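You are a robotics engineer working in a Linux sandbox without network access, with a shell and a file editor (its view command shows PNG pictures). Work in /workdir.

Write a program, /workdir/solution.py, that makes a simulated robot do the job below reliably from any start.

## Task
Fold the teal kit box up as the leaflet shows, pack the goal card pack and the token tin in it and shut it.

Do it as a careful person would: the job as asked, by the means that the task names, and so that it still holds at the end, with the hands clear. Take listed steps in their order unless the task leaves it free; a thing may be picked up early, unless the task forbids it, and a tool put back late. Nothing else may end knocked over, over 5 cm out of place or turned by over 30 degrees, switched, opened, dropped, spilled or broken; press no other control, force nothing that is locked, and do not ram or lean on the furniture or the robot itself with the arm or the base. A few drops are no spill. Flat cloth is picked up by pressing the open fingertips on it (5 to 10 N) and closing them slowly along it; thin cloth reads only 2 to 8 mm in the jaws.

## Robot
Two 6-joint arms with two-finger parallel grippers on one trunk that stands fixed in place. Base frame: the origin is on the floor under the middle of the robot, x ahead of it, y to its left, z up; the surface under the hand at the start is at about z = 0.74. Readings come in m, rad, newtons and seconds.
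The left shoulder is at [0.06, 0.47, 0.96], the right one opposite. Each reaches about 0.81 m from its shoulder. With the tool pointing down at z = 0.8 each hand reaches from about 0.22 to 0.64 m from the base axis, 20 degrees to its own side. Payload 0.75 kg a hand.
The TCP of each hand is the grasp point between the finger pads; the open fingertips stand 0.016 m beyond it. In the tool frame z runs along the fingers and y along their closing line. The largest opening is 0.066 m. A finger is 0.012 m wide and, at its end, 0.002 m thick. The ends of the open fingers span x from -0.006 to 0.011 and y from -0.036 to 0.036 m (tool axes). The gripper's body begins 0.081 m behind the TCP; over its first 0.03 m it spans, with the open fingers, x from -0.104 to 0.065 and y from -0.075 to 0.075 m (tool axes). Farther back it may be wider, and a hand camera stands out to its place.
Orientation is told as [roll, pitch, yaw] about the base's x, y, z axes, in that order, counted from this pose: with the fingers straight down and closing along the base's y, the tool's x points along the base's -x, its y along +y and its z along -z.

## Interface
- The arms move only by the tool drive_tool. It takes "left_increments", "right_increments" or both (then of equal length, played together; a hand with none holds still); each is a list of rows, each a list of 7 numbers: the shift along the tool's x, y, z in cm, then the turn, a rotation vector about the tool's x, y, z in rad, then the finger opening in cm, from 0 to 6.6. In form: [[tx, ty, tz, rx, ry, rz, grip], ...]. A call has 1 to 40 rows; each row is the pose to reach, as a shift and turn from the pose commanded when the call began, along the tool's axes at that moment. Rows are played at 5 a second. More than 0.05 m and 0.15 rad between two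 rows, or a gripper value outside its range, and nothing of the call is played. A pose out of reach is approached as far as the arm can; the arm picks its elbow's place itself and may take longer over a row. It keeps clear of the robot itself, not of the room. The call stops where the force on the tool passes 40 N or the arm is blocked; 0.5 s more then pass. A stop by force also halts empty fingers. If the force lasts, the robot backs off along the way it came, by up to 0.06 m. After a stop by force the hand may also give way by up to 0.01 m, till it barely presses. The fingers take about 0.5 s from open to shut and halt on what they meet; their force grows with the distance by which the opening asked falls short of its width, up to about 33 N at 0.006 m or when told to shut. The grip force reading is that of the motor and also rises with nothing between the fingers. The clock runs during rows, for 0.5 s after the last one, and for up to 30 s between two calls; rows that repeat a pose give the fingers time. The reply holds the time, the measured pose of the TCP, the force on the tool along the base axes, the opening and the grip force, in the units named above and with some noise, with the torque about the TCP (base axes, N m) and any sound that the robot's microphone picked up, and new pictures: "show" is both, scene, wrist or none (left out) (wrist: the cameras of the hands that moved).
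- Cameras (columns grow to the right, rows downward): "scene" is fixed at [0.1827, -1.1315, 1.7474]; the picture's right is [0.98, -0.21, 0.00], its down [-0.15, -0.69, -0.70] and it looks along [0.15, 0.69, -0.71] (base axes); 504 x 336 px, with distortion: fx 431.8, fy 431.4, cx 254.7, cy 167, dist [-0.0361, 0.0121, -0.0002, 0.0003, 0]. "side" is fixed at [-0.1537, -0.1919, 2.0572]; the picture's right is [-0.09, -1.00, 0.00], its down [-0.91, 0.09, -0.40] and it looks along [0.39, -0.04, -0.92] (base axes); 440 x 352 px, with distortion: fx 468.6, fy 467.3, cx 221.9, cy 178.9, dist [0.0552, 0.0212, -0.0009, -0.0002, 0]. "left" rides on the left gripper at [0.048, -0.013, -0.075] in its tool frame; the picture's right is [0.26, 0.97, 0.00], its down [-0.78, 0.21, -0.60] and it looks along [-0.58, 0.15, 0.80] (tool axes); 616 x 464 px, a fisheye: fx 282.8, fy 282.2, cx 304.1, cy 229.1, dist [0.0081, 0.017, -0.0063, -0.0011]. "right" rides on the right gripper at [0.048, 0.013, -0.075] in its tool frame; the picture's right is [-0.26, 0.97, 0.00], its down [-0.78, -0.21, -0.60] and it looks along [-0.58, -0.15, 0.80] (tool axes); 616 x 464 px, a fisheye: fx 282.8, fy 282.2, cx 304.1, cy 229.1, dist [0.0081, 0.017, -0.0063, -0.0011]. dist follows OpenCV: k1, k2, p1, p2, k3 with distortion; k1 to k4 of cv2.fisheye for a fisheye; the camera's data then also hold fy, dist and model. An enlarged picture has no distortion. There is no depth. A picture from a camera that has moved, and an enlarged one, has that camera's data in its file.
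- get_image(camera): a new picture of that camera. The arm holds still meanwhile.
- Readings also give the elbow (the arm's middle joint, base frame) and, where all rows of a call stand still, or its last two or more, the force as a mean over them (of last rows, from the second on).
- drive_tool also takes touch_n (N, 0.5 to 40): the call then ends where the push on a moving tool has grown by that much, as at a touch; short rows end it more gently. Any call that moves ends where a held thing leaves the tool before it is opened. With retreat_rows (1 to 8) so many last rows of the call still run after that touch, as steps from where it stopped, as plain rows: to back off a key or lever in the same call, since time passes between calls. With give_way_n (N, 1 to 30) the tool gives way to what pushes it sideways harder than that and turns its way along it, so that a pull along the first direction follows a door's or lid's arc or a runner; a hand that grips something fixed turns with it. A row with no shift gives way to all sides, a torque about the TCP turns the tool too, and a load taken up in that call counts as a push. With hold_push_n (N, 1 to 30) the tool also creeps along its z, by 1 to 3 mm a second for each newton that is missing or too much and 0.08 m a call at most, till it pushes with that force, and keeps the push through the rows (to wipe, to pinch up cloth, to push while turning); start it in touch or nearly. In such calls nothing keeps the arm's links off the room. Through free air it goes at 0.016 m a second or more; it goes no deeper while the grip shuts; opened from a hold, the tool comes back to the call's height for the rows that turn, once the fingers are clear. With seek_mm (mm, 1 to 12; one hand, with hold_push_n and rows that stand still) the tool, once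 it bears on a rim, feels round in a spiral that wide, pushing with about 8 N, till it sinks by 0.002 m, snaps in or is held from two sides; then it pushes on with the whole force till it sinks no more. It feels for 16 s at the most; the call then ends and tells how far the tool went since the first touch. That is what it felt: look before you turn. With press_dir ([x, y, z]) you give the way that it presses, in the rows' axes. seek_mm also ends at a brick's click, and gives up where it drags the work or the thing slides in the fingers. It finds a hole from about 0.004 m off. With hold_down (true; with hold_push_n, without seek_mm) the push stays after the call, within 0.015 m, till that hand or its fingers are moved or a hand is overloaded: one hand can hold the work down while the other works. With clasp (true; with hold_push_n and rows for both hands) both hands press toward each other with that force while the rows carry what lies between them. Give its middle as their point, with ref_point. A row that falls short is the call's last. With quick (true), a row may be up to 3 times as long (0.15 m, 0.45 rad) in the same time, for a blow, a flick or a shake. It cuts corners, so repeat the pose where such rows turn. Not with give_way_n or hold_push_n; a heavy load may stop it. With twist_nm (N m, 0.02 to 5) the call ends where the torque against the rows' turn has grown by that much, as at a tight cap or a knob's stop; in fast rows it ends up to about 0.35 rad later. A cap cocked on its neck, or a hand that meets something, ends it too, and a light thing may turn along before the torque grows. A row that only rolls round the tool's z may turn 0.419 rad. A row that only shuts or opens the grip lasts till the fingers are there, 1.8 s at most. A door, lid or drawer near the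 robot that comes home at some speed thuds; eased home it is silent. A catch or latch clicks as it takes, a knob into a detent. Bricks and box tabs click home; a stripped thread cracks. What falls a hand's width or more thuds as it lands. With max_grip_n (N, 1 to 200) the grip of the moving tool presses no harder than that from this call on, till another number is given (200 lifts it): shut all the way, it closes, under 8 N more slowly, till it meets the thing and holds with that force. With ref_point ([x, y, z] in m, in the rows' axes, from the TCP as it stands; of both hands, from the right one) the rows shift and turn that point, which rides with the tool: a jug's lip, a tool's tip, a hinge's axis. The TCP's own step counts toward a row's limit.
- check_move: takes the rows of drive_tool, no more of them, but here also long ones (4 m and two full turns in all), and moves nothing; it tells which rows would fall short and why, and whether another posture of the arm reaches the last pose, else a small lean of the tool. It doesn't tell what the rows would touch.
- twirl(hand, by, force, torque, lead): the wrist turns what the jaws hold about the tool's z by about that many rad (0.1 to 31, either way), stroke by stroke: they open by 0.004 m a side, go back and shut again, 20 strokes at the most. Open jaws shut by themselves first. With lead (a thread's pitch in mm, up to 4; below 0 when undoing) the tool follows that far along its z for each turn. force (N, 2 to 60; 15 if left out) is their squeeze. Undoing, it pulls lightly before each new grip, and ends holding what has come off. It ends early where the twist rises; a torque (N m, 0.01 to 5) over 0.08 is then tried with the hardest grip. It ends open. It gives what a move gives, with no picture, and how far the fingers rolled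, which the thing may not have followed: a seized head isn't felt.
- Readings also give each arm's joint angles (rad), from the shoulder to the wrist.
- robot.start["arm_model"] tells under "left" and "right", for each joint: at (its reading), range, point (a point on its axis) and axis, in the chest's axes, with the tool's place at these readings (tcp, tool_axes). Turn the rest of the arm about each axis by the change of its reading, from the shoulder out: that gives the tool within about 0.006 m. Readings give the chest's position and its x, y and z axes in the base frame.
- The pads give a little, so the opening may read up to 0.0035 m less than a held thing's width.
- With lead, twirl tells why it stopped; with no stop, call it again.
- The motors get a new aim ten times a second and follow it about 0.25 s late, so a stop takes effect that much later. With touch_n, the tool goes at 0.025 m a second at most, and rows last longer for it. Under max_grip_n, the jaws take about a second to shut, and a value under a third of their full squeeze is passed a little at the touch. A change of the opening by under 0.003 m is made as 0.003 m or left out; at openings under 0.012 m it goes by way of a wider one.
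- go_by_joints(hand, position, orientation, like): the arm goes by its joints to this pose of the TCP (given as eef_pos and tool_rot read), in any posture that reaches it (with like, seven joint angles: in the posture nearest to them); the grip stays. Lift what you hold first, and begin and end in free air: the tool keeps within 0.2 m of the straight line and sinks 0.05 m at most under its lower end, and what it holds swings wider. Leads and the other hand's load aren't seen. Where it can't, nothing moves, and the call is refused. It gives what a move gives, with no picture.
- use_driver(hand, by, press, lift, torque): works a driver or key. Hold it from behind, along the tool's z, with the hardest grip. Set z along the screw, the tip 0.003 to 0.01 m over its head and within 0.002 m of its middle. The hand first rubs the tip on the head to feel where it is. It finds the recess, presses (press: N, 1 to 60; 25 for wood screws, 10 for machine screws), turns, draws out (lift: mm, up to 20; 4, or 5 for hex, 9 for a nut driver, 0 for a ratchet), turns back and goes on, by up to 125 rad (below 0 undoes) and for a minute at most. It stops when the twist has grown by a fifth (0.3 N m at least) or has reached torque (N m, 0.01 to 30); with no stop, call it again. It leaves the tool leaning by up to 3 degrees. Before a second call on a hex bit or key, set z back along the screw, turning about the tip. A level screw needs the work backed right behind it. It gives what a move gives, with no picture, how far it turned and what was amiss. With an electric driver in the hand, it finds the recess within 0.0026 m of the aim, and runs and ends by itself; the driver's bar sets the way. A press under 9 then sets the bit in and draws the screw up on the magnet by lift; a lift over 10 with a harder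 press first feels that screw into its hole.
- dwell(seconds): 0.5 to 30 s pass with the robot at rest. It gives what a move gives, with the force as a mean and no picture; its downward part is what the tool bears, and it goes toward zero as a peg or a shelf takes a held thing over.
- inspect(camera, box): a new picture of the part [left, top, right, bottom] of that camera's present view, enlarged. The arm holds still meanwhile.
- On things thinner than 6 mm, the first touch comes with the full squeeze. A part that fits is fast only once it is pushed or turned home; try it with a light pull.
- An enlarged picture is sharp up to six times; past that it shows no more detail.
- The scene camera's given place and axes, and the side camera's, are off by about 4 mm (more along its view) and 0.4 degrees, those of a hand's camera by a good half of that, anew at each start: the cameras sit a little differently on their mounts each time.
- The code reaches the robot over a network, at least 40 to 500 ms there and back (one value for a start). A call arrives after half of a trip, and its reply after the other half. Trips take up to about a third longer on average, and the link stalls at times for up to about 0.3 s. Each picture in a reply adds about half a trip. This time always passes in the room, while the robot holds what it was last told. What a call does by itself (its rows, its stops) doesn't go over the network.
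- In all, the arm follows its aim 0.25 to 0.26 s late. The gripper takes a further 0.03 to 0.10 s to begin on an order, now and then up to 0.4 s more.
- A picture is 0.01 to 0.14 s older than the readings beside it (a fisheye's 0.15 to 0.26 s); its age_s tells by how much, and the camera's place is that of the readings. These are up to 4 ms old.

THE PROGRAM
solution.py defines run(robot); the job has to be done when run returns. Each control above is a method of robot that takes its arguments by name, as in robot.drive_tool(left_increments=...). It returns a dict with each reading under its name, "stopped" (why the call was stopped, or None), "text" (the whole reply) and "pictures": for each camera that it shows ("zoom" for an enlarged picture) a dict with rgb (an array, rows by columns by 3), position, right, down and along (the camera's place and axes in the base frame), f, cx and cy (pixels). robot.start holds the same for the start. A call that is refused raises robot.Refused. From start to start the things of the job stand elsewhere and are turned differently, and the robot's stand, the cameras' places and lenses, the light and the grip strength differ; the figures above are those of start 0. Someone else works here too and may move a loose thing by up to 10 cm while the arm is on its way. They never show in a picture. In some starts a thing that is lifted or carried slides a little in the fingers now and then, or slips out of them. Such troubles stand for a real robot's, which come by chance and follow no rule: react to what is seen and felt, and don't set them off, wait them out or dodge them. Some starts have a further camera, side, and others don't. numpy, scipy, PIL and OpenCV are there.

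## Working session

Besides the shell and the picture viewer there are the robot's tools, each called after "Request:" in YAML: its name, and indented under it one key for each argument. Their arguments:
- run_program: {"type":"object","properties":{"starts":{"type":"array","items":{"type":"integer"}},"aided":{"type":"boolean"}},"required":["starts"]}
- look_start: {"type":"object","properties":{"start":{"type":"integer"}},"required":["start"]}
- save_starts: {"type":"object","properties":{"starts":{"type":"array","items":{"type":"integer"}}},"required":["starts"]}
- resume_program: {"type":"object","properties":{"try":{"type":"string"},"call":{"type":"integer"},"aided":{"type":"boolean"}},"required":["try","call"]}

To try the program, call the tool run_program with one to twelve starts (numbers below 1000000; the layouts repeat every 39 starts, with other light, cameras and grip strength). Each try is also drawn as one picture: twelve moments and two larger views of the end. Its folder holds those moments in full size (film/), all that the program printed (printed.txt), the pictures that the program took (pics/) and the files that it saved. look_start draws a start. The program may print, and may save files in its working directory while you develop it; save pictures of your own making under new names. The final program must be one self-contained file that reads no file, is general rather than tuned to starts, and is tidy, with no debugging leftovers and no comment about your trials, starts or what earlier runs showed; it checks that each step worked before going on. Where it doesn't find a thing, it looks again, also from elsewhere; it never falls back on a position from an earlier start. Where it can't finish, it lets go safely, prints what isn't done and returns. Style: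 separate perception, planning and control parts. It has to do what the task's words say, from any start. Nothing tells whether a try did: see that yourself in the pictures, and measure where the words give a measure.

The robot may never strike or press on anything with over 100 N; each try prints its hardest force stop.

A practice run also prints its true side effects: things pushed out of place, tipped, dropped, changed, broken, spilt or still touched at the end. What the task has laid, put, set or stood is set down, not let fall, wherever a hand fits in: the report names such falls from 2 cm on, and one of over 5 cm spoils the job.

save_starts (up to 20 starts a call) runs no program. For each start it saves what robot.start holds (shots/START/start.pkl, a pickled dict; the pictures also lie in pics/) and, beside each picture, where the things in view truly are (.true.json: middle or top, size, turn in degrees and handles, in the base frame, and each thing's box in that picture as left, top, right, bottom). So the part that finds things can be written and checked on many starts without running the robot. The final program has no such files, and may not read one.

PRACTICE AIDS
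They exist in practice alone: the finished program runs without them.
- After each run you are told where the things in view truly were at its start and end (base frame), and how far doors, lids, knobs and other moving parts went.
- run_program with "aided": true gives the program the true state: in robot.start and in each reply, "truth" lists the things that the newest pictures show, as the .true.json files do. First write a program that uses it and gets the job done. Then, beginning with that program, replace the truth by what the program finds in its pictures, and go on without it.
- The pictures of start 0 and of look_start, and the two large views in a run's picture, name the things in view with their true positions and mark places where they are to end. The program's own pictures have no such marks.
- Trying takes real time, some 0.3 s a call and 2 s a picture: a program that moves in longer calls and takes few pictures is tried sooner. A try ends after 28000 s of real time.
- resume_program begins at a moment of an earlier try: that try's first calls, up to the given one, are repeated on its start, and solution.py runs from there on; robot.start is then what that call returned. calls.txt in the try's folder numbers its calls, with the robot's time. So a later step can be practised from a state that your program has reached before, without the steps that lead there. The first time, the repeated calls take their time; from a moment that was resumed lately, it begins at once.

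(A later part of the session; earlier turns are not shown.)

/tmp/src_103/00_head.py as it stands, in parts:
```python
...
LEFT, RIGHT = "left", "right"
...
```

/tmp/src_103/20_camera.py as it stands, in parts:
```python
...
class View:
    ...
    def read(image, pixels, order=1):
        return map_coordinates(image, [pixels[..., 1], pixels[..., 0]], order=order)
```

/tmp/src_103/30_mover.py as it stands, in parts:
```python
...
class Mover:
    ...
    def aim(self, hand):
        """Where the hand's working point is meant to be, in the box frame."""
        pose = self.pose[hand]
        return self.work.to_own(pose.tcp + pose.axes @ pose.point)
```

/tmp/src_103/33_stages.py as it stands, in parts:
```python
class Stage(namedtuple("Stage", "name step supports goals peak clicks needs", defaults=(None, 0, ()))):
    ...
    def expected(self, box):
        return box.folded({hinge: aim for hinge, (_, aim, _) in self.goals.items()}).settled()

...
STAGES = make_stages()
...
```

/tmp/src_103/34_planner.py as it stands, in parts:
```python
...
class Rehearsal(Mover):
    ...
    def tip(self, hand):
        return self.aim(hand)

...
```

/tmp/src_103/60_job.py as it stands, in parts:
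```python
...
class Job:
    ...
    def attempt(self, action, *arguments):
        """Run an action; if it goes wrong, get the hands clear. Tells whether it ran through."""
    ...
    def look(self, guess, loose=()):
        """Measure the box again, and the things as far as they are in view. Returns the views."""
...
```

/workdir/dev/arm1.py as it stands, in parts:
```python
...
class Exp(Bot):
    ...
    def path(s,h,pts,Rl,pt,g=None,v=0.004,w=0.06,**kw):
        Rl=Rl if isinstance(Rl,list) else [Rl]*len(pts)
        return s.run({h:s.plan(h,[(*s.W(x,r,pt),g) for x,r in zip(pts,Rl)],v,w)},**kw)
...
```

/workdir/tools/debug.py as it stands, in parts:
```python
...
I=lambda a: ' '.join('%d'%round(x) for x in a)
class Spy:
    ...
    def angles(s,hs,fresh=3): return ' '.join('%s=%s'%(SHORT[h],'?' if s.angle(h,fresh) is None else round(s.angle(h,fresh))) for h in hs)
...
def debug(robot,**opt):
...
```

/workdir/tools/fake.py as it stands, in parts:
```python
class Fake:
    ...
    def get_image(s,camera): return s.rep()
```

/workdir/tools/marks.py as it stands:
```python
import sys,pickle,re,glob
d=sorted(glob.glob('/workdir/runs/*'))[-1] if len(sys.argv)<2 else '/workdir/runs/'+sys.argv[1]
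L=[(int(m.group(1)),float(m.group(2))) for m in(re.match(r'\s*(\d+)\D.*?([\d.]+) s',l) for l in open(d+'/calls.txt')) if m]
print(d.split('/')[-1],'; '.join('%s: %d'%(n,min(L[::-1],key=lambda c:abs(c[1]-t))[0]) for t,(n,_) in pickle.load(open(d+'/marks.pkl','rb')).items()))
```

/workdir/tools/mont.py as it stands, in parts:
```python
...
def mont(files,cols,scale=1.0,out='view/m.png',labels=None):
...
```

View /workdir/view/m.png

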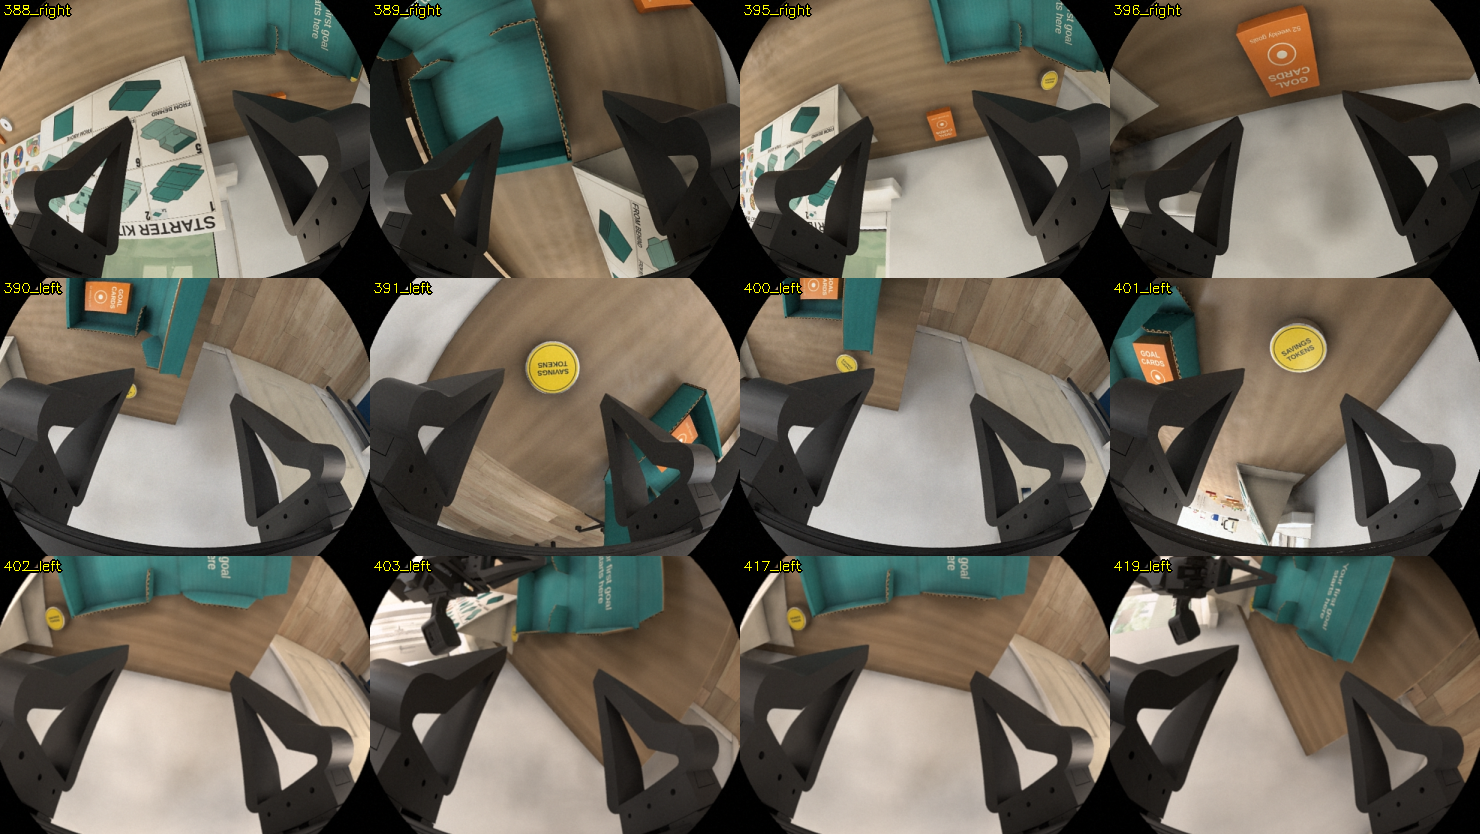

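```bash
cd /workdir && grep -H "STOP" runs/0[89]*/trace.txt | grep -v "left the\|held thing" | cut -c6-190 | tail -30; python3 - <<'E'
import sys; sys.path.insert(0,'/workdir/tools'); from mont import mont
A='/workdir/runs/103_start22/pics/';C='/workdir/runs/103_start24/pics/'
mont([A+'394_right.png',A+'406_right.png',A+'395_right.png',A+'407_right.png',C+'375_left.png',C+'377_left.png',C+'394_left.png',C+'396_right.png'],4,0.6,'/workdir/view/m.png')
E
```

```text
083_start9/trace.txt:92 278.4 swing r(80 -58 33)e(5 0 6)f(-5 0 -4)w46 F(2 -3 1)g0 l(-29 24 2)e(-2 0 -1)f(3 0 -21)w52 F(-3 1 5)g0 STOP stopped in row 3 (left hand): th
091_start11/trace.txt:217 562.4 roll_front r(50 -59 20)e(1 6 26)f(0 -1 -10)w32 F(3 3 3)g1 STOP stopped in row 4 (right hand): t
091_start11/trace.txt:254 660.3 roll_front r(50 -61 20)e(9 4 32)f(0 -1 -10)w3 F(0 1 9)g0 STOP stopped in row 1 (right hand): t
091_start11/trace.txt:297 777.6 roll_front r(50 -61 20)e(4 4 27)f(0 -1 -10)w26 F(2 2 2)g0 STOP stopped in row 4 (right hand): t
091_start11/trace.txt:388 1015.1 roll_front r(50 -61 20)e(6 6 33)f(0 -1 -10)w13 F(1 0 8)g1 STOP stopped in row 1 (right hand): t
091_start18/trace.txt:316 838.2 fold_wing l(100 250 130)e(-27 -26 -89)f(0 0 0)w40 F(0 1 3)g0 r(0 176 2)e(1 1 1)f(0 0 -21)w0 F(-2 -2 5)g25 STOP stopped in row 7 (left hand): th
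091_start5/trace.txt:436 1396.2 transfer r(302 183 59)e(-130 -79 -1)f(0 0 0)w29 F(-3 1 0)g0 STOP stopped in row 19 (right hand): 
091_start7/trace.txt:95 256.2 swing r(-63 -58 24)e(-2 -4 5)f(4 2 -9)w46 F(-3 -2 5)g0 l(29 24 2)e(1 4 -1)f(-2 -1 -21)w51 F(1 -1 4)g0 STOP stopped in row 2 (right hand): t
091_start7/trace.txt:132 378.7 tow l(230 72 93)e(-138 -75 -77)f(0 0 0)w2 F(2 -1 6)g32 STOP stopped in row 9 (left hand): th
091_start7/trace.txt:144 409.5 tow l(224 72 93)e(-132 -75 -79)f(0 0 0)w2 F(4 -2 5)g33 STOP stopped in row 9 (left hand): th
091_start7/trace.txt:156 440.9 tow r(220 59 93)e(-125 -24 -85)f(0 0 0)w2 F(4 13 -4)g33 STOP stopped in row 12 (right hand): 
091_start8/trace.txt:16 62.5 transfer l(12 80 16)e(-2 -21 5)f(0 0 0)w25 F(-1 -1 0)g0 STOP stopped in row 6 (left hand): th
091_start9/trace.txt:16 60.4 transfer l(57 106 16)e(-37 -69 7)f(0 0 0)w26 F(1 1 1)g0 STOP stopped in row 5 (left hand): th
091_start9/trace.txt:311 878.1 roll_front r(50 -60 20)e(3 10 28)f(0 -1 -10)w12 F(0 -3 10)g21 STOP stopped in row 1 (right hand): t
092_start11/trace.txt:37 566.6 roll_front r(50 -59 20)e(3 4 25)f(0 -1 -10)w31 F(3 3 2)g0 STOP stopped in row 4 (right hand): t
094_start9/trace.txt:37 885.7 roll_front l(-26 64 67)e(22 -29 -67)f(0 0 0)w0 F(2 -1 0)g26 r(50 -64 25)e(2 10 26)f(0 0 0)w12 F(-1 -1 4)g0 STOP stopped in row 5 (right hand): t
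096_start41/trace.txt:39 126.6 swing r(77 -58 31)e(-14 12 13)f(-6 2 -7)w44 F(-1 0 6)g0 l(-29 24 2)e(-2 0 -1)f(3 -1 -15)w52 F(2 0 2)g0 STOP stopped in row 4 (left hand): th
096_start41/trace.txt:110 294.9 swing r(-63 -58 24)e(1 -4 4)f(4 1 -8)w46 F(-3 -2 6)g0 l(29 24 2)e(1 5 -2)f(-3 -1 -21)w51 F(-2 3 3)g0 STOP stopped in row 3 (right hand): t
096_start44/trace.txt:335 1028.7 fold_wing l(100 250 130)e(-26 -19 -89)f(0 0 0)w40 F(-4 3 2)g0 r(0 176 2)e(0 3 0)f(0 0 -20)w0 F(2 2 0)g25 STOP stopped in row 7 (left hand): th
096_start54/trace.txt:58 194.3 swing r(77 -58 31)e(5 0 6)f(-6 2 -6)w46 F(-1 -4 1)g0 l(-29 24 2)e(-2 1 -1)f(3 -1 -15)w52 F(-1 1 4)g1 STOP stopped in row 5 (left hand): th
096_start7/trace.txt:46 143.8 swing r(93 -58 31)e(5 -3 4)f(-7 2 0)w57 F(-3 -5 3)g0 l(-29 24 2)e(-3 -1 1)f(4 -1 -18)w52 F(2 -1 1)g0 STOP stopped in row 2 (left hand): th
096_start9/trace.txt:16 60.3 transfer l(57 106 16)e(-21 -38 5)f(0 0 0)w30 F(0 0 -1)g0 STOP stopped in row 7 (left hand): th
096_start9/trace.txt:104 320.7 swing r(77 -58 31)e(-13 6 16)f(-7 2 -6)w44 F(0 -4 5)g0 l(-29 24 2)e(-2 2 -1)f(4 -1 -15)w52 F(-1 -1 3)g0 STOP stopped in row 5 (left hand): th
096_start9/trace.txt:446 1278.5 transfer r(-1 -7 -5)e(5 29 52)f(0 0 0)w65 F(-1 -1 2)g0 STOP stopped in row 8 (right hand): t
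099_start41/trace.txt:59 176.9 swing r(69 -58 28)e(16 -5 3)f(-5 2 -9)w46 F(0 -2 0)g0 l(-29 24 2)e(-3 0 -1)f(3 -1 -17)w52 F(2 -1 3)g0 STOP stopped in row 3 (left hand): th
099_start41/trace.txt:123 339.3 swing r(-63 -58 24)e(1 -5 4)f(3 2 -7)w45 F(-3 -2 5)g0 l(29 24 2)e(3 6 -2)f(-2 -1 -21)w51 F(-1 4 4)g0 STOP stopped in row 3 (right hand): t
099_start43/trace.txt:27 93.7 transfer r(-169 -262 83)e(-6 -2 -77)f(0 0 0)w63 F(-4 -2 8)g0 STOP stopped in row 1 (right hand): t
099_start43/trace.txt:80 237.5 swing r(77 -58 31)e(11 -1 4)f(-6 1 -6)w46 F(1 -4 1)g0 l(-29 24 2)e(-2 1 -1)f(3 -1 -15)w52 F(-1 0 5)g1 STOP stopped in row 3 (left hand): th
099_start52/trace.txt:61 180.7 swing r(69 -58 28)e(16 -4 6)f(-5 2 -9)w46 F(-1 -4 2)g0 l(-29 24 2)e(-1 1 0)f(3 -1 -16)w52 F(-2 2 4)g1 STOP stopped in row 2 (left hand): th
099_start81/trace.txt:128 386.2 swing r(-69 -58 28)e(-12 7 -1)f(3 -2 -3)w45 F(2 1 -1)g0 l(29 24 2)e(2 3 0)f(-2 1 -21)w51 F(2 -1 0)g0 STOP stopped in row 3 (left hand): th
```

View /workdir/view/m.png

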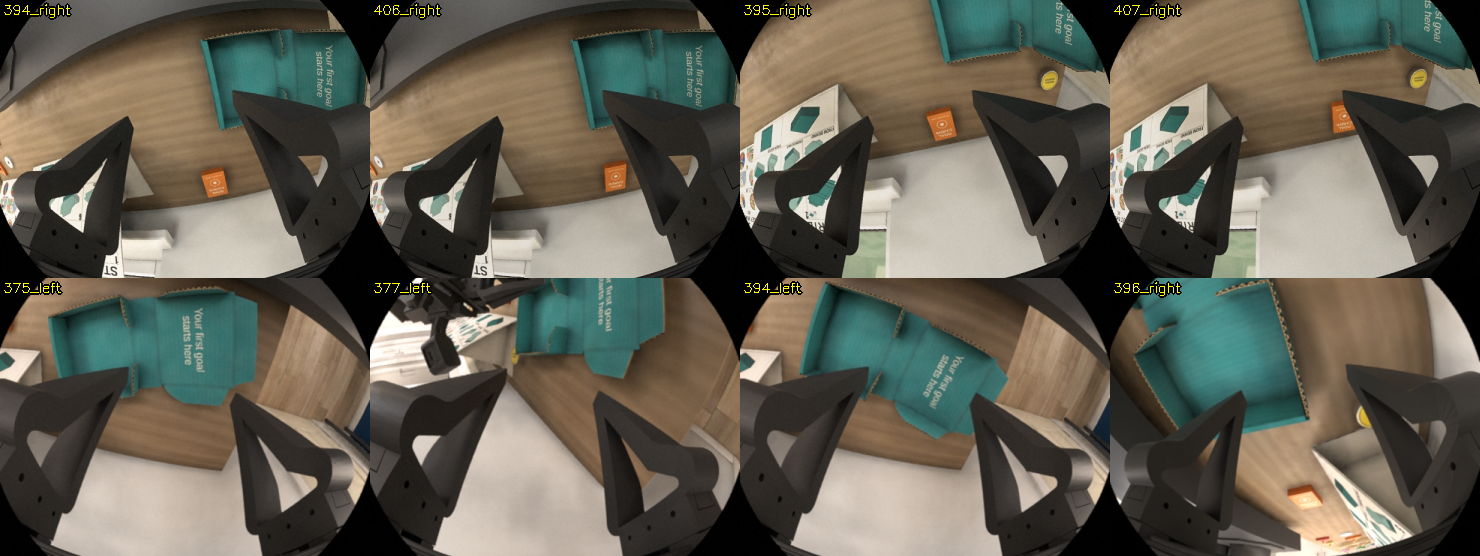

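```bash
cd /workdir && for r in 091_start18 096_start44; do grep -B13 "fold_wing.*STOP" runs/$r/trace.txt | cut -c1-150; grep -A3 "stopped in row 7" runs/$r/out.txt | cut -c1-160; done; echo; echo normal; grep "l(100 250 130)" -B9 runs/099_start84/trace.txt | cut -c1-150; grep -n "WING\|wing" src/10_models.py | cut -c1-170
```

```text
303 808.7 attempt l(355 36 215)e(1 0 -1)f(0 0 0)w65 F(-7 11 -4)g0 r(355 -269 215)e(-1 1 1)f(0 0 0)w65 F(7 4 0)g0
304 810.7 attempt l(422 36 215)e(1 -2 0)f(0 0 0)w65 F(-8 11 -2)g0 r(422 -269 215)e(0 1 0)f(0 0 0)w65 F(-6 -2 -1)g0
305 815.6 fold_wing l(126 270 140)e(-1 -1 -2)f(0 0 0)w55 F(1 -1 2)g0 r(0 155 105)e(-1 0 1)f(0 0 0)w0 F(-6 -6 2)g24
306 819.6 fold_wing l(110 220 11)e(0 0 1)f(0 0 0)w55 F(-6 4 4)g0
307 823.8 hold_lid r(0 176 2)e(1 0 1)f(0 0 -21)w0 F(-2 0 25)g24
308 825.2 swing l(100 220 20)e(-1 0 0)f(0 0 0)w55 F(9 -6 -6)g0 r(0 176 2)e(1 0 1)f(0 0 -21)w0 F(-3 0 23)g24
309 826.3 swing l(94 220 25)e(1 0 1)f(0 0 0)w48 F(10 -6 -6)g0 r(0 176 2)e(1 0 1)f(0 0 -21)w0 F(-3 0 23)g23
310 827.5 swing l(86 220 28)e(-2 -2 2)f(-2 0 -1)w42 F(10 -6 -5)g0 r(0 176 2)e(1 0 1)f(1 0 -21)w0 F(-2 2 25)g23
311 828.8 swing l(78 220 29)e(-7 -3 -2)f(-4 0 -3)w38 F(10 -5 -4)g0 r(0 176 2)e(1 0 1)f(2 0 -21)w0 F(-3 1 24)g24
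312 830.4 swing l(63 220 23)e(-10 4 -9)f(-3 0 -7)w38 F(8 -4 -2)g0 r(0 176 2)e(1 1 1)f(2 0 -21)w0 F(-1 2 25)g24
313 832.0 swing l(54 220 12)e(-1 4 1)f(3 -1 -8)w38 F(-6 10 22)g0 r(0 176 2)e(1 0 1)f(-2 1 -21)w0 F(4 3 20)g24
314 832.9 swing l(53 220 11)e(0 4 1)f(5 -2 -10)w38 F(-11 13 27)g0 r(0 176 2)e(1 0 1)f(-3 1 -21)w0 F(3 1 19)g24
315 836.2 overfold l(87 220 46)e(-7 2 -4)f(0 0 0)w41 F(-11 10 2)g1 r(0 176 2)e(1 0 1)f(0 0 -21)w0 F(-3 -1 21)g24
316 838.2 fold_wing l(100 250 130)e(-27 -26 -89)f(0 0 0)w40 F(0 1 3)g0 r(0 176 2)e(1 1 1)f(0 0 -21)w0 F(-2 -2 5)g25 STOP stopped in row 7 (left hand):
   keys 838.2 [('stopped in row 7 (left hand)', 'the force on the tool passed its limit at 40 N (the readings')]
Trying again: stopped in row 7 (left hand): the force on the tool passed its limit at 40 N (the readings are from after the stop); the commanded pose is now the
  854 see (351 -107 -15) moved (-36 51 -20) true(346 -104 -15 z1 t0) Fw=79/78 s92
  slide to (334 -158 0)
  hover 87>93 d65
322 993.7 tow r(85 42 93)e(0 1 0)f(0 0 0)w55 F(1 1 -4)g0
323 997.6 attempt l(342 62 215)e(-1 0 -2)f(0 0 0)w66 F(-6 7 -2)g0 r(342 -198 215)e(0 -1 2)f(0 0 0)w65 F(7 7 1)g0
324 1000.0 attempt l(410 62 215)e(1 -3 1)f(0 0 0)w66 F(0 0 2)g0 r(410 -198 215)e(3 0 0)f(0 0 0)w65 F(-5 -5 -1)g0
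325 1005.3 fold_wing l(126 270 140)e(-1 0 -1)f(0 0 0)w55 F(1 0 3)g0 r(0 155 105)e(2 -1 0)f(0 0 0)w0 F(-7 -6 2)g26
326 1009.7 fold_wing l(110 220 11)e(0 0 -1)f(0 0 0)w55 F(-2 4 4)g0
327 1014.2 hold_lid r(0 176 2)e(2 -1 0)f(0 0 -21)w0 F(1 3 22)g25
328 1015.4 swing l(106 220 11)e(3 2 -1)f(-2 0 3)w56 F(10 -5 -12)g2 r(0 176 2)e(2 -1 0)f(1 0 -21)w0 F(0 3 23)g26
329 1016.8 swing l(103 220 16)e(1 2 1)f(-4 0 3)w56 F(9 -2 -9)g2 r(0 176 2)e(2 -1 0)f(2 0 -21)w0 F(-6 0 24)g25
330 1018.1 swing l(98 220 22)e(-1 2 -1)f(-5 -1 1)w53 F(10 -3 -7)g1 r(0 176 2)e(2 -1 0)f(3 1 -21)w0 F(-2 2 24)g25
331 1019.4 swing l(91 220 26)e(-6 -3 2)f(-5 -2 -1)w46 F(8 -4 -4)g0 r(0 176 2)e(3 -1 0)f(3 1 -21)w0 F(0 5 25)g25
332 1021.2 swing l(76 220 29)e(-24 -2 -3)f(-5 -2 -5)w39 F(4 -4 -3)g0 r(0 176 2)e(3 -1 0)f(3 1 -21)w0 F(-3 1 26)g26
333 1023.5 swing l(57 220 17)e(-5 3 -6)f(2 -2 -10)w38 F(-3 2 12)g0 r(0 176 2)e(3 -1 0)f(-1 1 -20)w0 F(5 2 20)g25
334 1026.5 overfold l(87 220 46)e(-7 2 -6)f(0 0 0)w40 F(-8 7 2)g1 r(0 176 2)e(3 -1 0)f(0 0 -20)w0 F(2 4 22)g25
335 1028.7 fold_wing l(100 250 130)e(-26 -19 -89)f(0 0 0)w40 F(-4 3 2)g0 r(0 176 2)e(0 3 0)f(0 0 -20)w0 F(2 2 0)g25 STOP stopped in row 7 (left hand):
   keys 1028.7 [('stopped in row 7 (left hand)', 'the force on the tool passed its limit at 40 N (the readings')]
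Trying again: stopped in row 7 (left hand): the force on the tool passed its limit at 40 N (the readings are from after the stop); the commanded pose is now the
  1046 see (327 -68 -17) moved (-49 20 -35) true(325 -71 -17 z0 t0) Fw=73/72 s89
  slide to (376 -74 18)
  hover 83>91 d58

normal
364 1051.1 hold_lid r(0 176 2)e(2 0 0)f(0 0 -21)w0 F(1 3 19)g23
365 1052.4 swing l(106 220 11)e(0 2 -1)f(-2 0 3)w56 F(16 -4 -12)g2 r(0 176 2)e(2 0 0)f(1 0 -21)w0 F(0 2 21)g23
366 1053.6 swing l(103 220 16)e(0 2 -2)f(-3 0 2)w56 F(13 -2 -10)g2 r(0 176 2)e(2 0 0)f(2 0 -21)w0 F(-3 1 21)g23
367 1054.8 swing l(98 220 22)e(-2 2 -3)f(-4 0 2)w54 F(17 -4 -12)g3 r(0 176 2)e(2 0 0)f(3 0 -21)w0 F(0 6 23)g23
368 1056.1 swing l(91 220 26)e(-4 -4 3)f(-5 -1 0)w46 F(12 -4 -5)g0 r(0 176 2)e(2 0 0)f(3 0 -21)w0 F(-1 4 24)g23
369 1057.6 swing l(84 220 29)e(-9 -4 0)f(-4 -1 -2)w40 F(12 -3 -3)g0 r(0 176 2)e(2 0 0)f(3 1 -21)w0 F(0 4 23)g23
370 1059.4 swing l(68 220 26)e(-8 2 -7)f(-2 -1 -7)w39 F(10 -4 -2)g0 r(0 176 2)e(2 0 0)f(1 1 -21)w0 F(-3 -2 21)g22
371 1061.2 swing l(57 220 17)e(0 3 -5)f(3 -2 -9)w39 F(8 -4 -1)g0 r(0 176 2)e(2 0 0)f(-2 1 -21)w0 F(2 -1 19)g23
372 1064.3 overfold l(87 220 46)e(-2 0 0)f(0 0 0)w42 F(-7 3 2)g0 r(0 176 2)e(2 0 0)f(0 0 -21)w0 F(-1 0 21)g22
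373 1066.8 fold_wing l(100 250 130)e(-1 0 1)f(0 0 0)w42 F(10 -5 -4)g0 r(0 176 2)e(2 0 0)f(0 0 -21)w0 F(0 0 21)g23
8:EAR_V, WING_U, LID_V, FLAP_V = 68.2, 79.6, 114.7, 247.6
42:        panels[name + " wing"] = Panel("lid", (79.6 * s, 0), (s, 0), placed(
50:SIDES, FRONT_EARS, BACK_EARS, WINGS = (tuple(f"{name} {part}" for name in SIDE_NAME.values())
51:                                       for part in ("side", "front ear", "back ear", "wing"))
164:            held |= dict.fromkeys((*BACK_EARS, *WINGS), 92) | {"flap": 86}
```

```bash
cd /workdir && python3 tools/marks.py 096_start44 | tr ';' '\n' | grep " 12 "; python3 tools/marks.py 091_start18 | tr ';' '\n' | grep " 12 "; for r in runs/099_* runs/096_* runs/091_*; do grep -h "overfold l(-\?87 220" $r/trace.txt | sed -E 's/.*overfold l\((-?87) 220 46\)e\(([^)]*)\).*/\1:\2/'; done | sort | uniq -c | sort -k2 | awk '{printf "%sx %s %s %s; ",$1,$2,$3,$4}'
cat > solution.py <<'E'
exec(open('/workdir/tools/debug.py').read())
_overfold=overfold
def overfold(hands,*a,**k):
    _overfold(hands,*a,**k)
    if isinstance(hands,Hands):
        print('after return',I(hands.tip(LEFT)-hands.aim(LEFT)))
        for c in ('left','right'): hands.robot.get_image(camera=c)
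        print(hands.robot.angles(['far wing','lid']))
def quiet(job):
    st=STAGES[job.finished]; job.hands.work=job.box; job.attempt(st.act,job.hands,0); job.look(st.expected(job.box),st.goals)
def run(robot): debug(robot,resume='096 091',first=quiet)
E
```

```text
 12 raise the back wall: 378
 12 act: 384
 12 act: 360
1x -87:-1 -1 2; 1x -87:-1 0 -3; 2x -87:-1 0 0; 2x -87:-1 0 1; 1x -87:-1 1 -3; 1x -87:-1 1 0; 1x -87:-1 2 1; 6x -87:0 -1 0; 1x -87:0 -1 1; 1x -87:0 -1 2; 2x -87:0 0 0; 2x -87:0 0 1; 1x -87:0 0 2; 1x -87:0 1 -1; 1x -87:1 -1 0; 1x -87:1 -1 2; 1x -87:1 -2 1; 2x -87:1 0 1; 1x -87:1 2 2; 1x -87:2 0 0; 2x 87:-1 -1 -1; 1x 87:-1 -1 0; 2x 87:-1 -1 1; 2x 87:-1 0 -1; 3x 87:-1 0 0; 1x 87:-1 0 1; 1x 87:-1 1 -1; 1x 87:-1 1 -2; 1x 87:-1 2 -1; 1x 87:-2 -1 0; 2x 87:-2 0 -1; 2x 87:-2 0 0; 1x 87:-2 1 -3; 1x 87:-2 1 -4; 1x 87:-3 -1 0; 1x 87:-3 0 -1; 1x 87:-3 0 0; 1x 87:-7 2 -4; 1x 87:-7 2 -6; 1x 87:0 -1 -1; 1x 87:0 -1 1; 2x 87:0 0 0; 
```

```bash
cd /workdir && python3 tools/marks.py 096_start44 | tr ';' '\n' | tail -14 | tr '\n' ';'; echo; python3 tools/marks.py 091_start18 | tr ';' '\n' | tail -14 | tr '\n' ';'; echo; sed -n 323,327p runs/096_start44/calls.txt
```

```text
 8 lock the front wall: 254; 8 act: 266; 9 turn in the near wing: 296; 9 act: 302; 10 turn in the far wing: 318; 10 act: 324; 10 act: 349; 11 act: 363; 12 raise the back wall: 378; 12 act: 384; 13 pack the box: 397; 13 shift: 403; 13 shift: 412; 14 act: 421;
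 9 turn in the near wing: 264; 9 act: 270; 10 turn in the far wing: 285; 10 act: 291; 10 act: 304; 10 act: 330; 11 act: 346; 12 act: 360; 13 pack the box: 373; 13 shift: 379; 13 shift: 388; 13 shift: 397; 14 shut the lid: 406; 14 act: 412;
323 997.6 s drive_tool
324 1000.0 s drive_tool
325 1005.3 s drive_tool
326 1009.7 s drive_tool
327 1014.2 s drive_tool
```

```bash
cd /workdir && sed -i "s/first=quiet)/first=quiet,shift=2)/" solution.py && tail -1 solution.py
```

```text
def run(robot): debug(robot,resume='096 091',first=quiet,shift=2)
```

Request:
resume_program:
  try: "096_start44"
  call: 324
  aided: true

```text
start 44: the program ran to its end; ended at 1043 s after 16 calls; force stops 0; side effects: wheel leaflet was pushed out of place; picture: runs/104_start44/film.png
truly, at the start (base frame, m): teal kit box middle [0.251, 0.018, 0.741], turned -11.0 degrees; goal card pack middle [0.485, -0.062, 0.749], turned -56.0 degrees; teal kit box inside top [0.251, 0.02, 0.743], turned -11.0 degrees; token tin middle [0.443, 0.092, 0.749], turned -137.0 degrees; teal kit box right front ear middle [0.336, -0.096, 0.741], turned to -0.0 degrees (shut 90.0, open 0.0); teal kit box right side middle [0.354, -0.002, 0.741], turned to 0.0 degrees (shut 90.0, open 0.0); teal kit box wall top middle [0.228, -0.098, 0.741], turned to -0.0 degrees (shut 90.0, open 0.0); teal kit box inner wall middle [0.223, -0.122, 0.741], turned to 0.0 degrees (shut 90.0, open 0.0); teal kit box front wall middle [0.233, -0.074, 0.741], turned to -0.0 degrees (shut 90.0, open 0.0); teal kit box lid middle [0.285, 0.196, 0.741], turned to -0.0 degrees (shut 90.0, open 0.0); teal kit box right lid wing middle [0.38, 0.18, 0.741], turned to 0.0 degrees (shut 90.0, open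 0.0); teal kit box back wall middle [0.268, 0.109, 0.741], turned to -0.0 degrees (shut 90.0, open 0.0); teal kit box right back ear middle [0.372, 0.089, 0.741], turned to 0.0 degrees (shut 90.0, open 0.0); box leaflet middle [0.469, -0.407, 0.873], turned -89.0 degrees; teal kit box lid flap middle [0.301, 0.278, 0.741], turned to 0.0 degrees (shut 90.0, open 0.0); teal kit box left lid wing middle [0.192, 0.217, 0.741], turned to 0.0 degrees (shut 90.0, open 0.0)
truly, at the end (base frame, m): teal kit box middle [0.371, -0.091, 0.742], turned 17.0 degrees; goal card pack middle [0.3, -0.346, 0.749], turned -121.0 degrees; teal kit box inside top [0.371, -0.089, 0.743], turned 17.0 degrees; token tin middle [0.46, -0.284, 0.749], turned -166.0 degrees; teal kit box wall top middle [0.391, -0.157, 0.785], turned to 80.5 degrees (shut 90.0, open 0.0); teal kit box right lid wing middle [0.397, 0.1, 0.779], turned to 88.3 degrees (shut 90.0, open 0.0); teal kit box front wall middle [0.392, -0.16, 0.763], turned to 89.4 degrees (shut 90.0, open 0.0); teal kit box inner wall middle [0.39, -0.153, 0.764], turned to 98.4 degrees (shut 90.0, open 0.0); teal kit box right back ear middle [0.409, -0.007, 0.764], turned to 86.9 degrees (shut 90.0, open 0.0); teal kit box right front ear middle [0.446, -0.14, 0.764], turned to 89.5 degrees (shut 90.0, open 0.0); teal kit box left front ear middle [0.336, -0.173, 0.763], turned to 89.5 degrees (shut 90.0, open 0.0); teal kit box lid middle [0.32, 0.079, 0.763], turned to 19.9 degrees (shut 90.0, open 0.0); teal kit box lid flap middle [0.297, 0.155, 0.79], turned to 1.3 degrees (shut 90.0, open 0.0); teal kit box right side middle [0.452, -0.066, 0.764], turned to 88.9 degrees (shut 90.0, open 0.0); teal kit box back wall middle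 [0.344, -0.001, 0.742], turned to -1.3 degrees (shut 90.0, open 0.0); teal kit box left lid wing middle [0.245, 0.054, 0.779], turned to 91.0 degrees (shut 90.0, open 0.0)
truly, parts that move: teal kit box right front ear turns from 90 (shut) to 0 (open) degrees: -0 at the start, -20.3 to 150.4 on the way, 89.5 at the end; teal kit box right side turns from 90 (shut) to 0 (open) degrees: 0 at the start, 0 to 145 on the way, 88.9 at the end; teal kit box wall top turns from 90 (shut) to 0 (open) degrees: -0 at the start, -0.2 to 80.5 on the way, 80.5 at the end; teal kit box inner wall turns from 90 (shut) to 0 (open) degrees: 0 at the start, 0 to 124 on the way, 98.4 at the end; teal kit box front wall turns from 90 (shut) to 0 (open) degrees: -0 at the start, -3.3 to 92.9 on the way, 89.4 at the end; teal kit box lid turns from 90 (shut) to 0 (open) degrees: -0 at the start, -0 to 29.7 on the way, 19.9 at the end; teal kit box right lid wing turns from 90 (shut) to 0 (open) degrees: 0 at the start, 0 to 168.3 on the way, 88.3 at the end; teal kit box back wall turns from 90 (shut) to 0 (open) degrees: -0 at the start, -2.4 to 3.4 on the way, -1.3 at the end
```

```bash
cd /workdir && cat runs/104_start44/out.txt | cut -c1-200; python3 tools/brief.py 096_start44 2000 | sed -E 's/[NF][bf]e=-?[0-9]+\/-[0-9]+ ?//g'; grep -A1 -E "^  (goal|token)" runs/096_start44/out.txt | cut -c1-130; echo; grep -A1 -E "^  (goal|token)" runs/099_start44/out.txt | cut -c1-130; sed -n 203,232p src/10_models.py; ls runs | grep -E "^09[6-9]" | tr '\n' ' '; diff <(sed -n 203,232p src/10_models.py) <(sed -n 203,232p /tmp/src_096/10_models.py) && echo same_as_099
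```

```text
  act m31 more 0
after return 0 -1 -1
Fw=88 lid=18
  1043 see (375 -87 17) moved (-1 1 -1) true(371 -91 17 z1 t0) Fw=89/88 s86
DONE
t 1043 wall 44 cpu 6 calls 16
096_start44: room 594 284 380 -370 #0 [trg6 263 -257] [grg3 118 -346] > lid29 #1 > d(13 4 6) > !the box isn't held down! d(-21 11 -8) Fs66 Fs84 #2 > hover 90>99 d21 Ns78 #3 > Fs75 Fbe87 #4 > > Ns69 Nbe87 #5 > Fs75 Ffe81 #6 > Nfe49 Ns69 Nfe81 #7 > hover 86>97 d5 iw54 #8 > hover 86>95 d10 Fs85 > hover 86>93 d10 ~cc fw89 wt86/80 iw93/98 #9 > hover 90>97 d15 Nw91 #10 > hover 87>94 d76 !(left hand): 40 N! d(-49 20 -35) Fw72 > hover 83>91 d58 hover 81>88 d12 Fw94 #11 flap58 #12 > hover 86>92 d12 bw42/38 lid26/31 #13 > [grg18 28 -4] [trg15 s77 -37 0] #14 bw87 lid94 DONE t1370
  token tin right grip p40 (444 96 300)>(460 -280 270) m6
  82 see (252 21 -11) moved (0 0 0) true(251 18 -11 z0 t0) s90
--
  goal card pack right grip p14 (486 -56 -56)>(300 -340 -120) m3
  116 see (252 22 -11) moved (0 0 0) true(251 18 -11 z0 t0) s89
--
  goal card pack right grip p0 (305 -341 239)>(333 24 186) m18
  1278 see (306 21 6) moved (0 0 0) true(304 18 6 z0 t0) s80
--
  token tin right grip p14 (465 -278 0)>(268 17 -84) m15
  1313 see (306 21 6) moved (0 0 0) true(304 18 6 z0 t0) s77

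  token tin right grip p50 (444 96 0)>(280 -340 30) m5
  86 see (252 22 -11) moved (1 0 0) true(251 18 -11 z0 t0) s89
--
  goal card pack right grip p14 (486 -56 -56)>(300 -440 0) m-3
  126 see (251 22 -11) moved (0 0 0) true(251 18 -11 z0 t0) s89
--
  goal card pack right grip p0 (298 -436 1)>(333 12 -171) m16
  1379 see (307 7 9) moved (0 0 0) true(305 4 9 z0 t0) s79
--
  token tin right grip p14 (279 -336 90)>(269 1 99) m17
  1420 see (307 8 9) moved (0 0 0) true(305 4 9 z0 t0) s77
def outside(*gaps):
    """Distance from a region, given how far a point lies beyond each of its faces."""
    gaps = np.broadcast_arrays(*gaps)
    return np.sqrt(sum(np.maximum(gap, 0) ** 2 for gap in gaps)) + np.minimum(np.maximum.reduce(gaps), 0)


class Room(namedtuple("Room", "far end leaflet_foot leaflet_edge")):
    """The table's far edge (x) and left end (y), and the foot (x) and left edge (y) of the leaning leaflet."""

    def clearance(self, points):
        """How much room points in the base frame have to spare."""
        x, y, z = points[..., 0], points[..., 1], points[..., 2] - TABLE
        plate = outside(x - PLATE_EDGE, z - PLATE_HEIGHTS[1], PLATE_HEIGHTS[0] - z) - 20
        wall = self.far - x - np.where(z < 160, 15, 30)
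        slope = (self.leaflet_foot + LEAFLET_SLOPE * z - x) / np.hypot(1, LEAFLET_SLOPE)
        leaflet = outside(slope, y - self.leaflet_edge, z - LEAFLET_HEIGHT) - 8
        table = np.where(z < -4, y - self.end - 8, np.inf)
        return np.minimum(np.minimum(plate, wall), np.minimum(leaflet, table))

    def support(self, points):
        """How far points lie inside the table's outline."""
        return np.minimum(self.end - points[..., 1], points[..., 0] - (self.far - TABLE_DEPTH))


def body_clearance(points):
    """How much room commanded points have from the part of its body that the robot keeps its hands off."""
    return outside(points[..., 0] - PLATE_EDGE, points[..., 2] - TABLE - PLATE_HEIGHTS[1]) - 15


class Thing(Placed):
096_start11 096_start18 096_start41 096_start42 096_start43 096_start44 096_start49 096_start51 096_start52 096_start54 096_start7 096_start9 099_start41 099_start43 099_start44 099_start48 099_start52 099_start54 099_start81 099_start84 099_start85 099_start87 same_as_099
```

View /workdir/runs/096_start44/film.png

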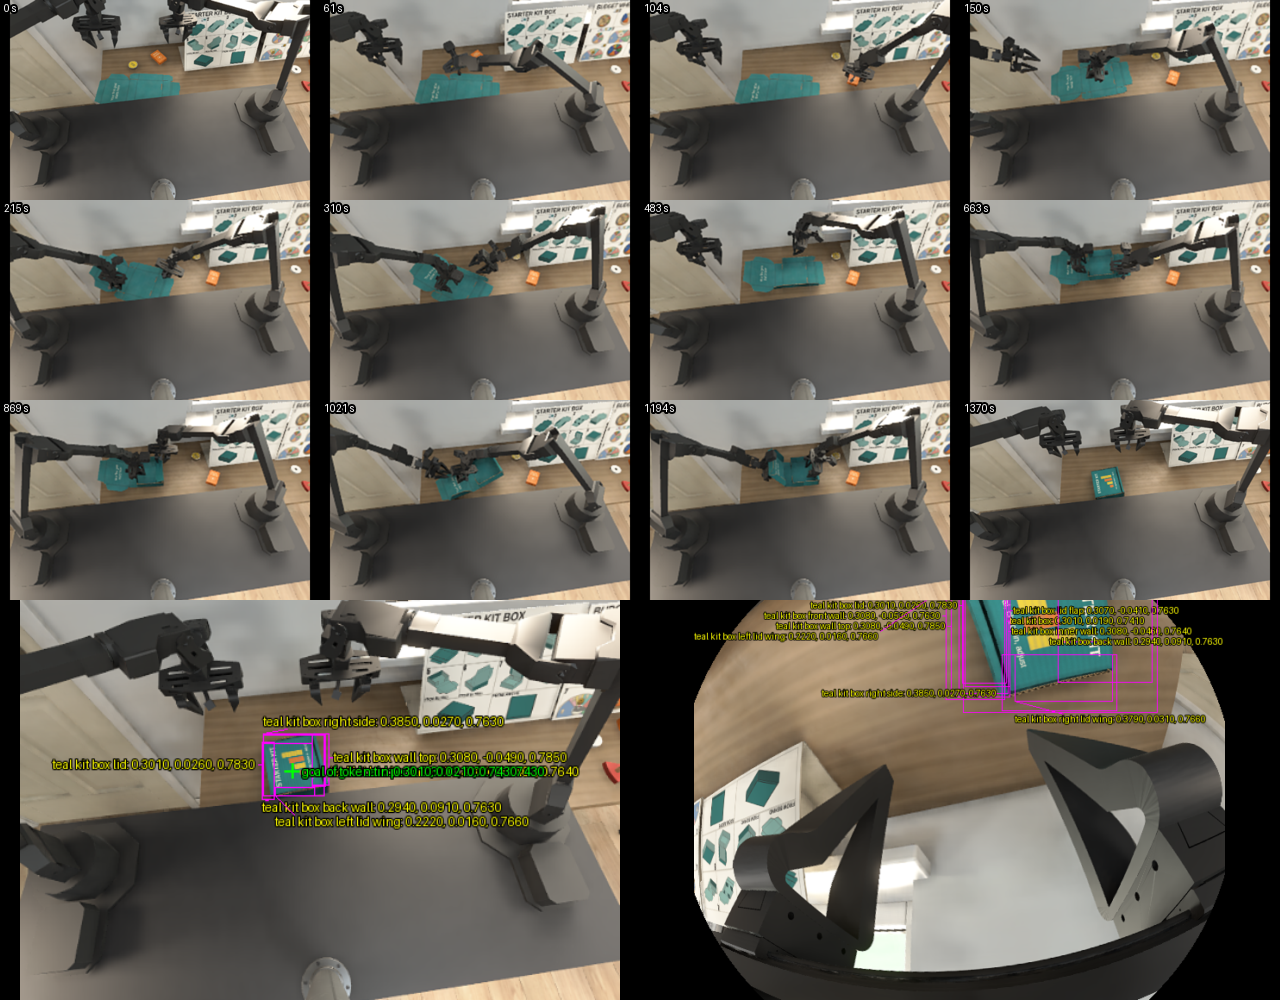

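```bash
cd /workdir && cp /tmp/solution_103.py solution.py && cmp solution.py runs/103_start20/solution.py && echo same && wc -l solution.py && diff -rq src /tmp/src_103; ls src
```

```text
same
2443 solution.py
00_head.py
10_models.py
12_hand.py
20_camera.py
22_tracker.py
24_calib.py
26_scene.py
30_mover.py
32_steps.py
33_stages.py
34_planner.py
36_views.py
50_control.py
60_job.py
```

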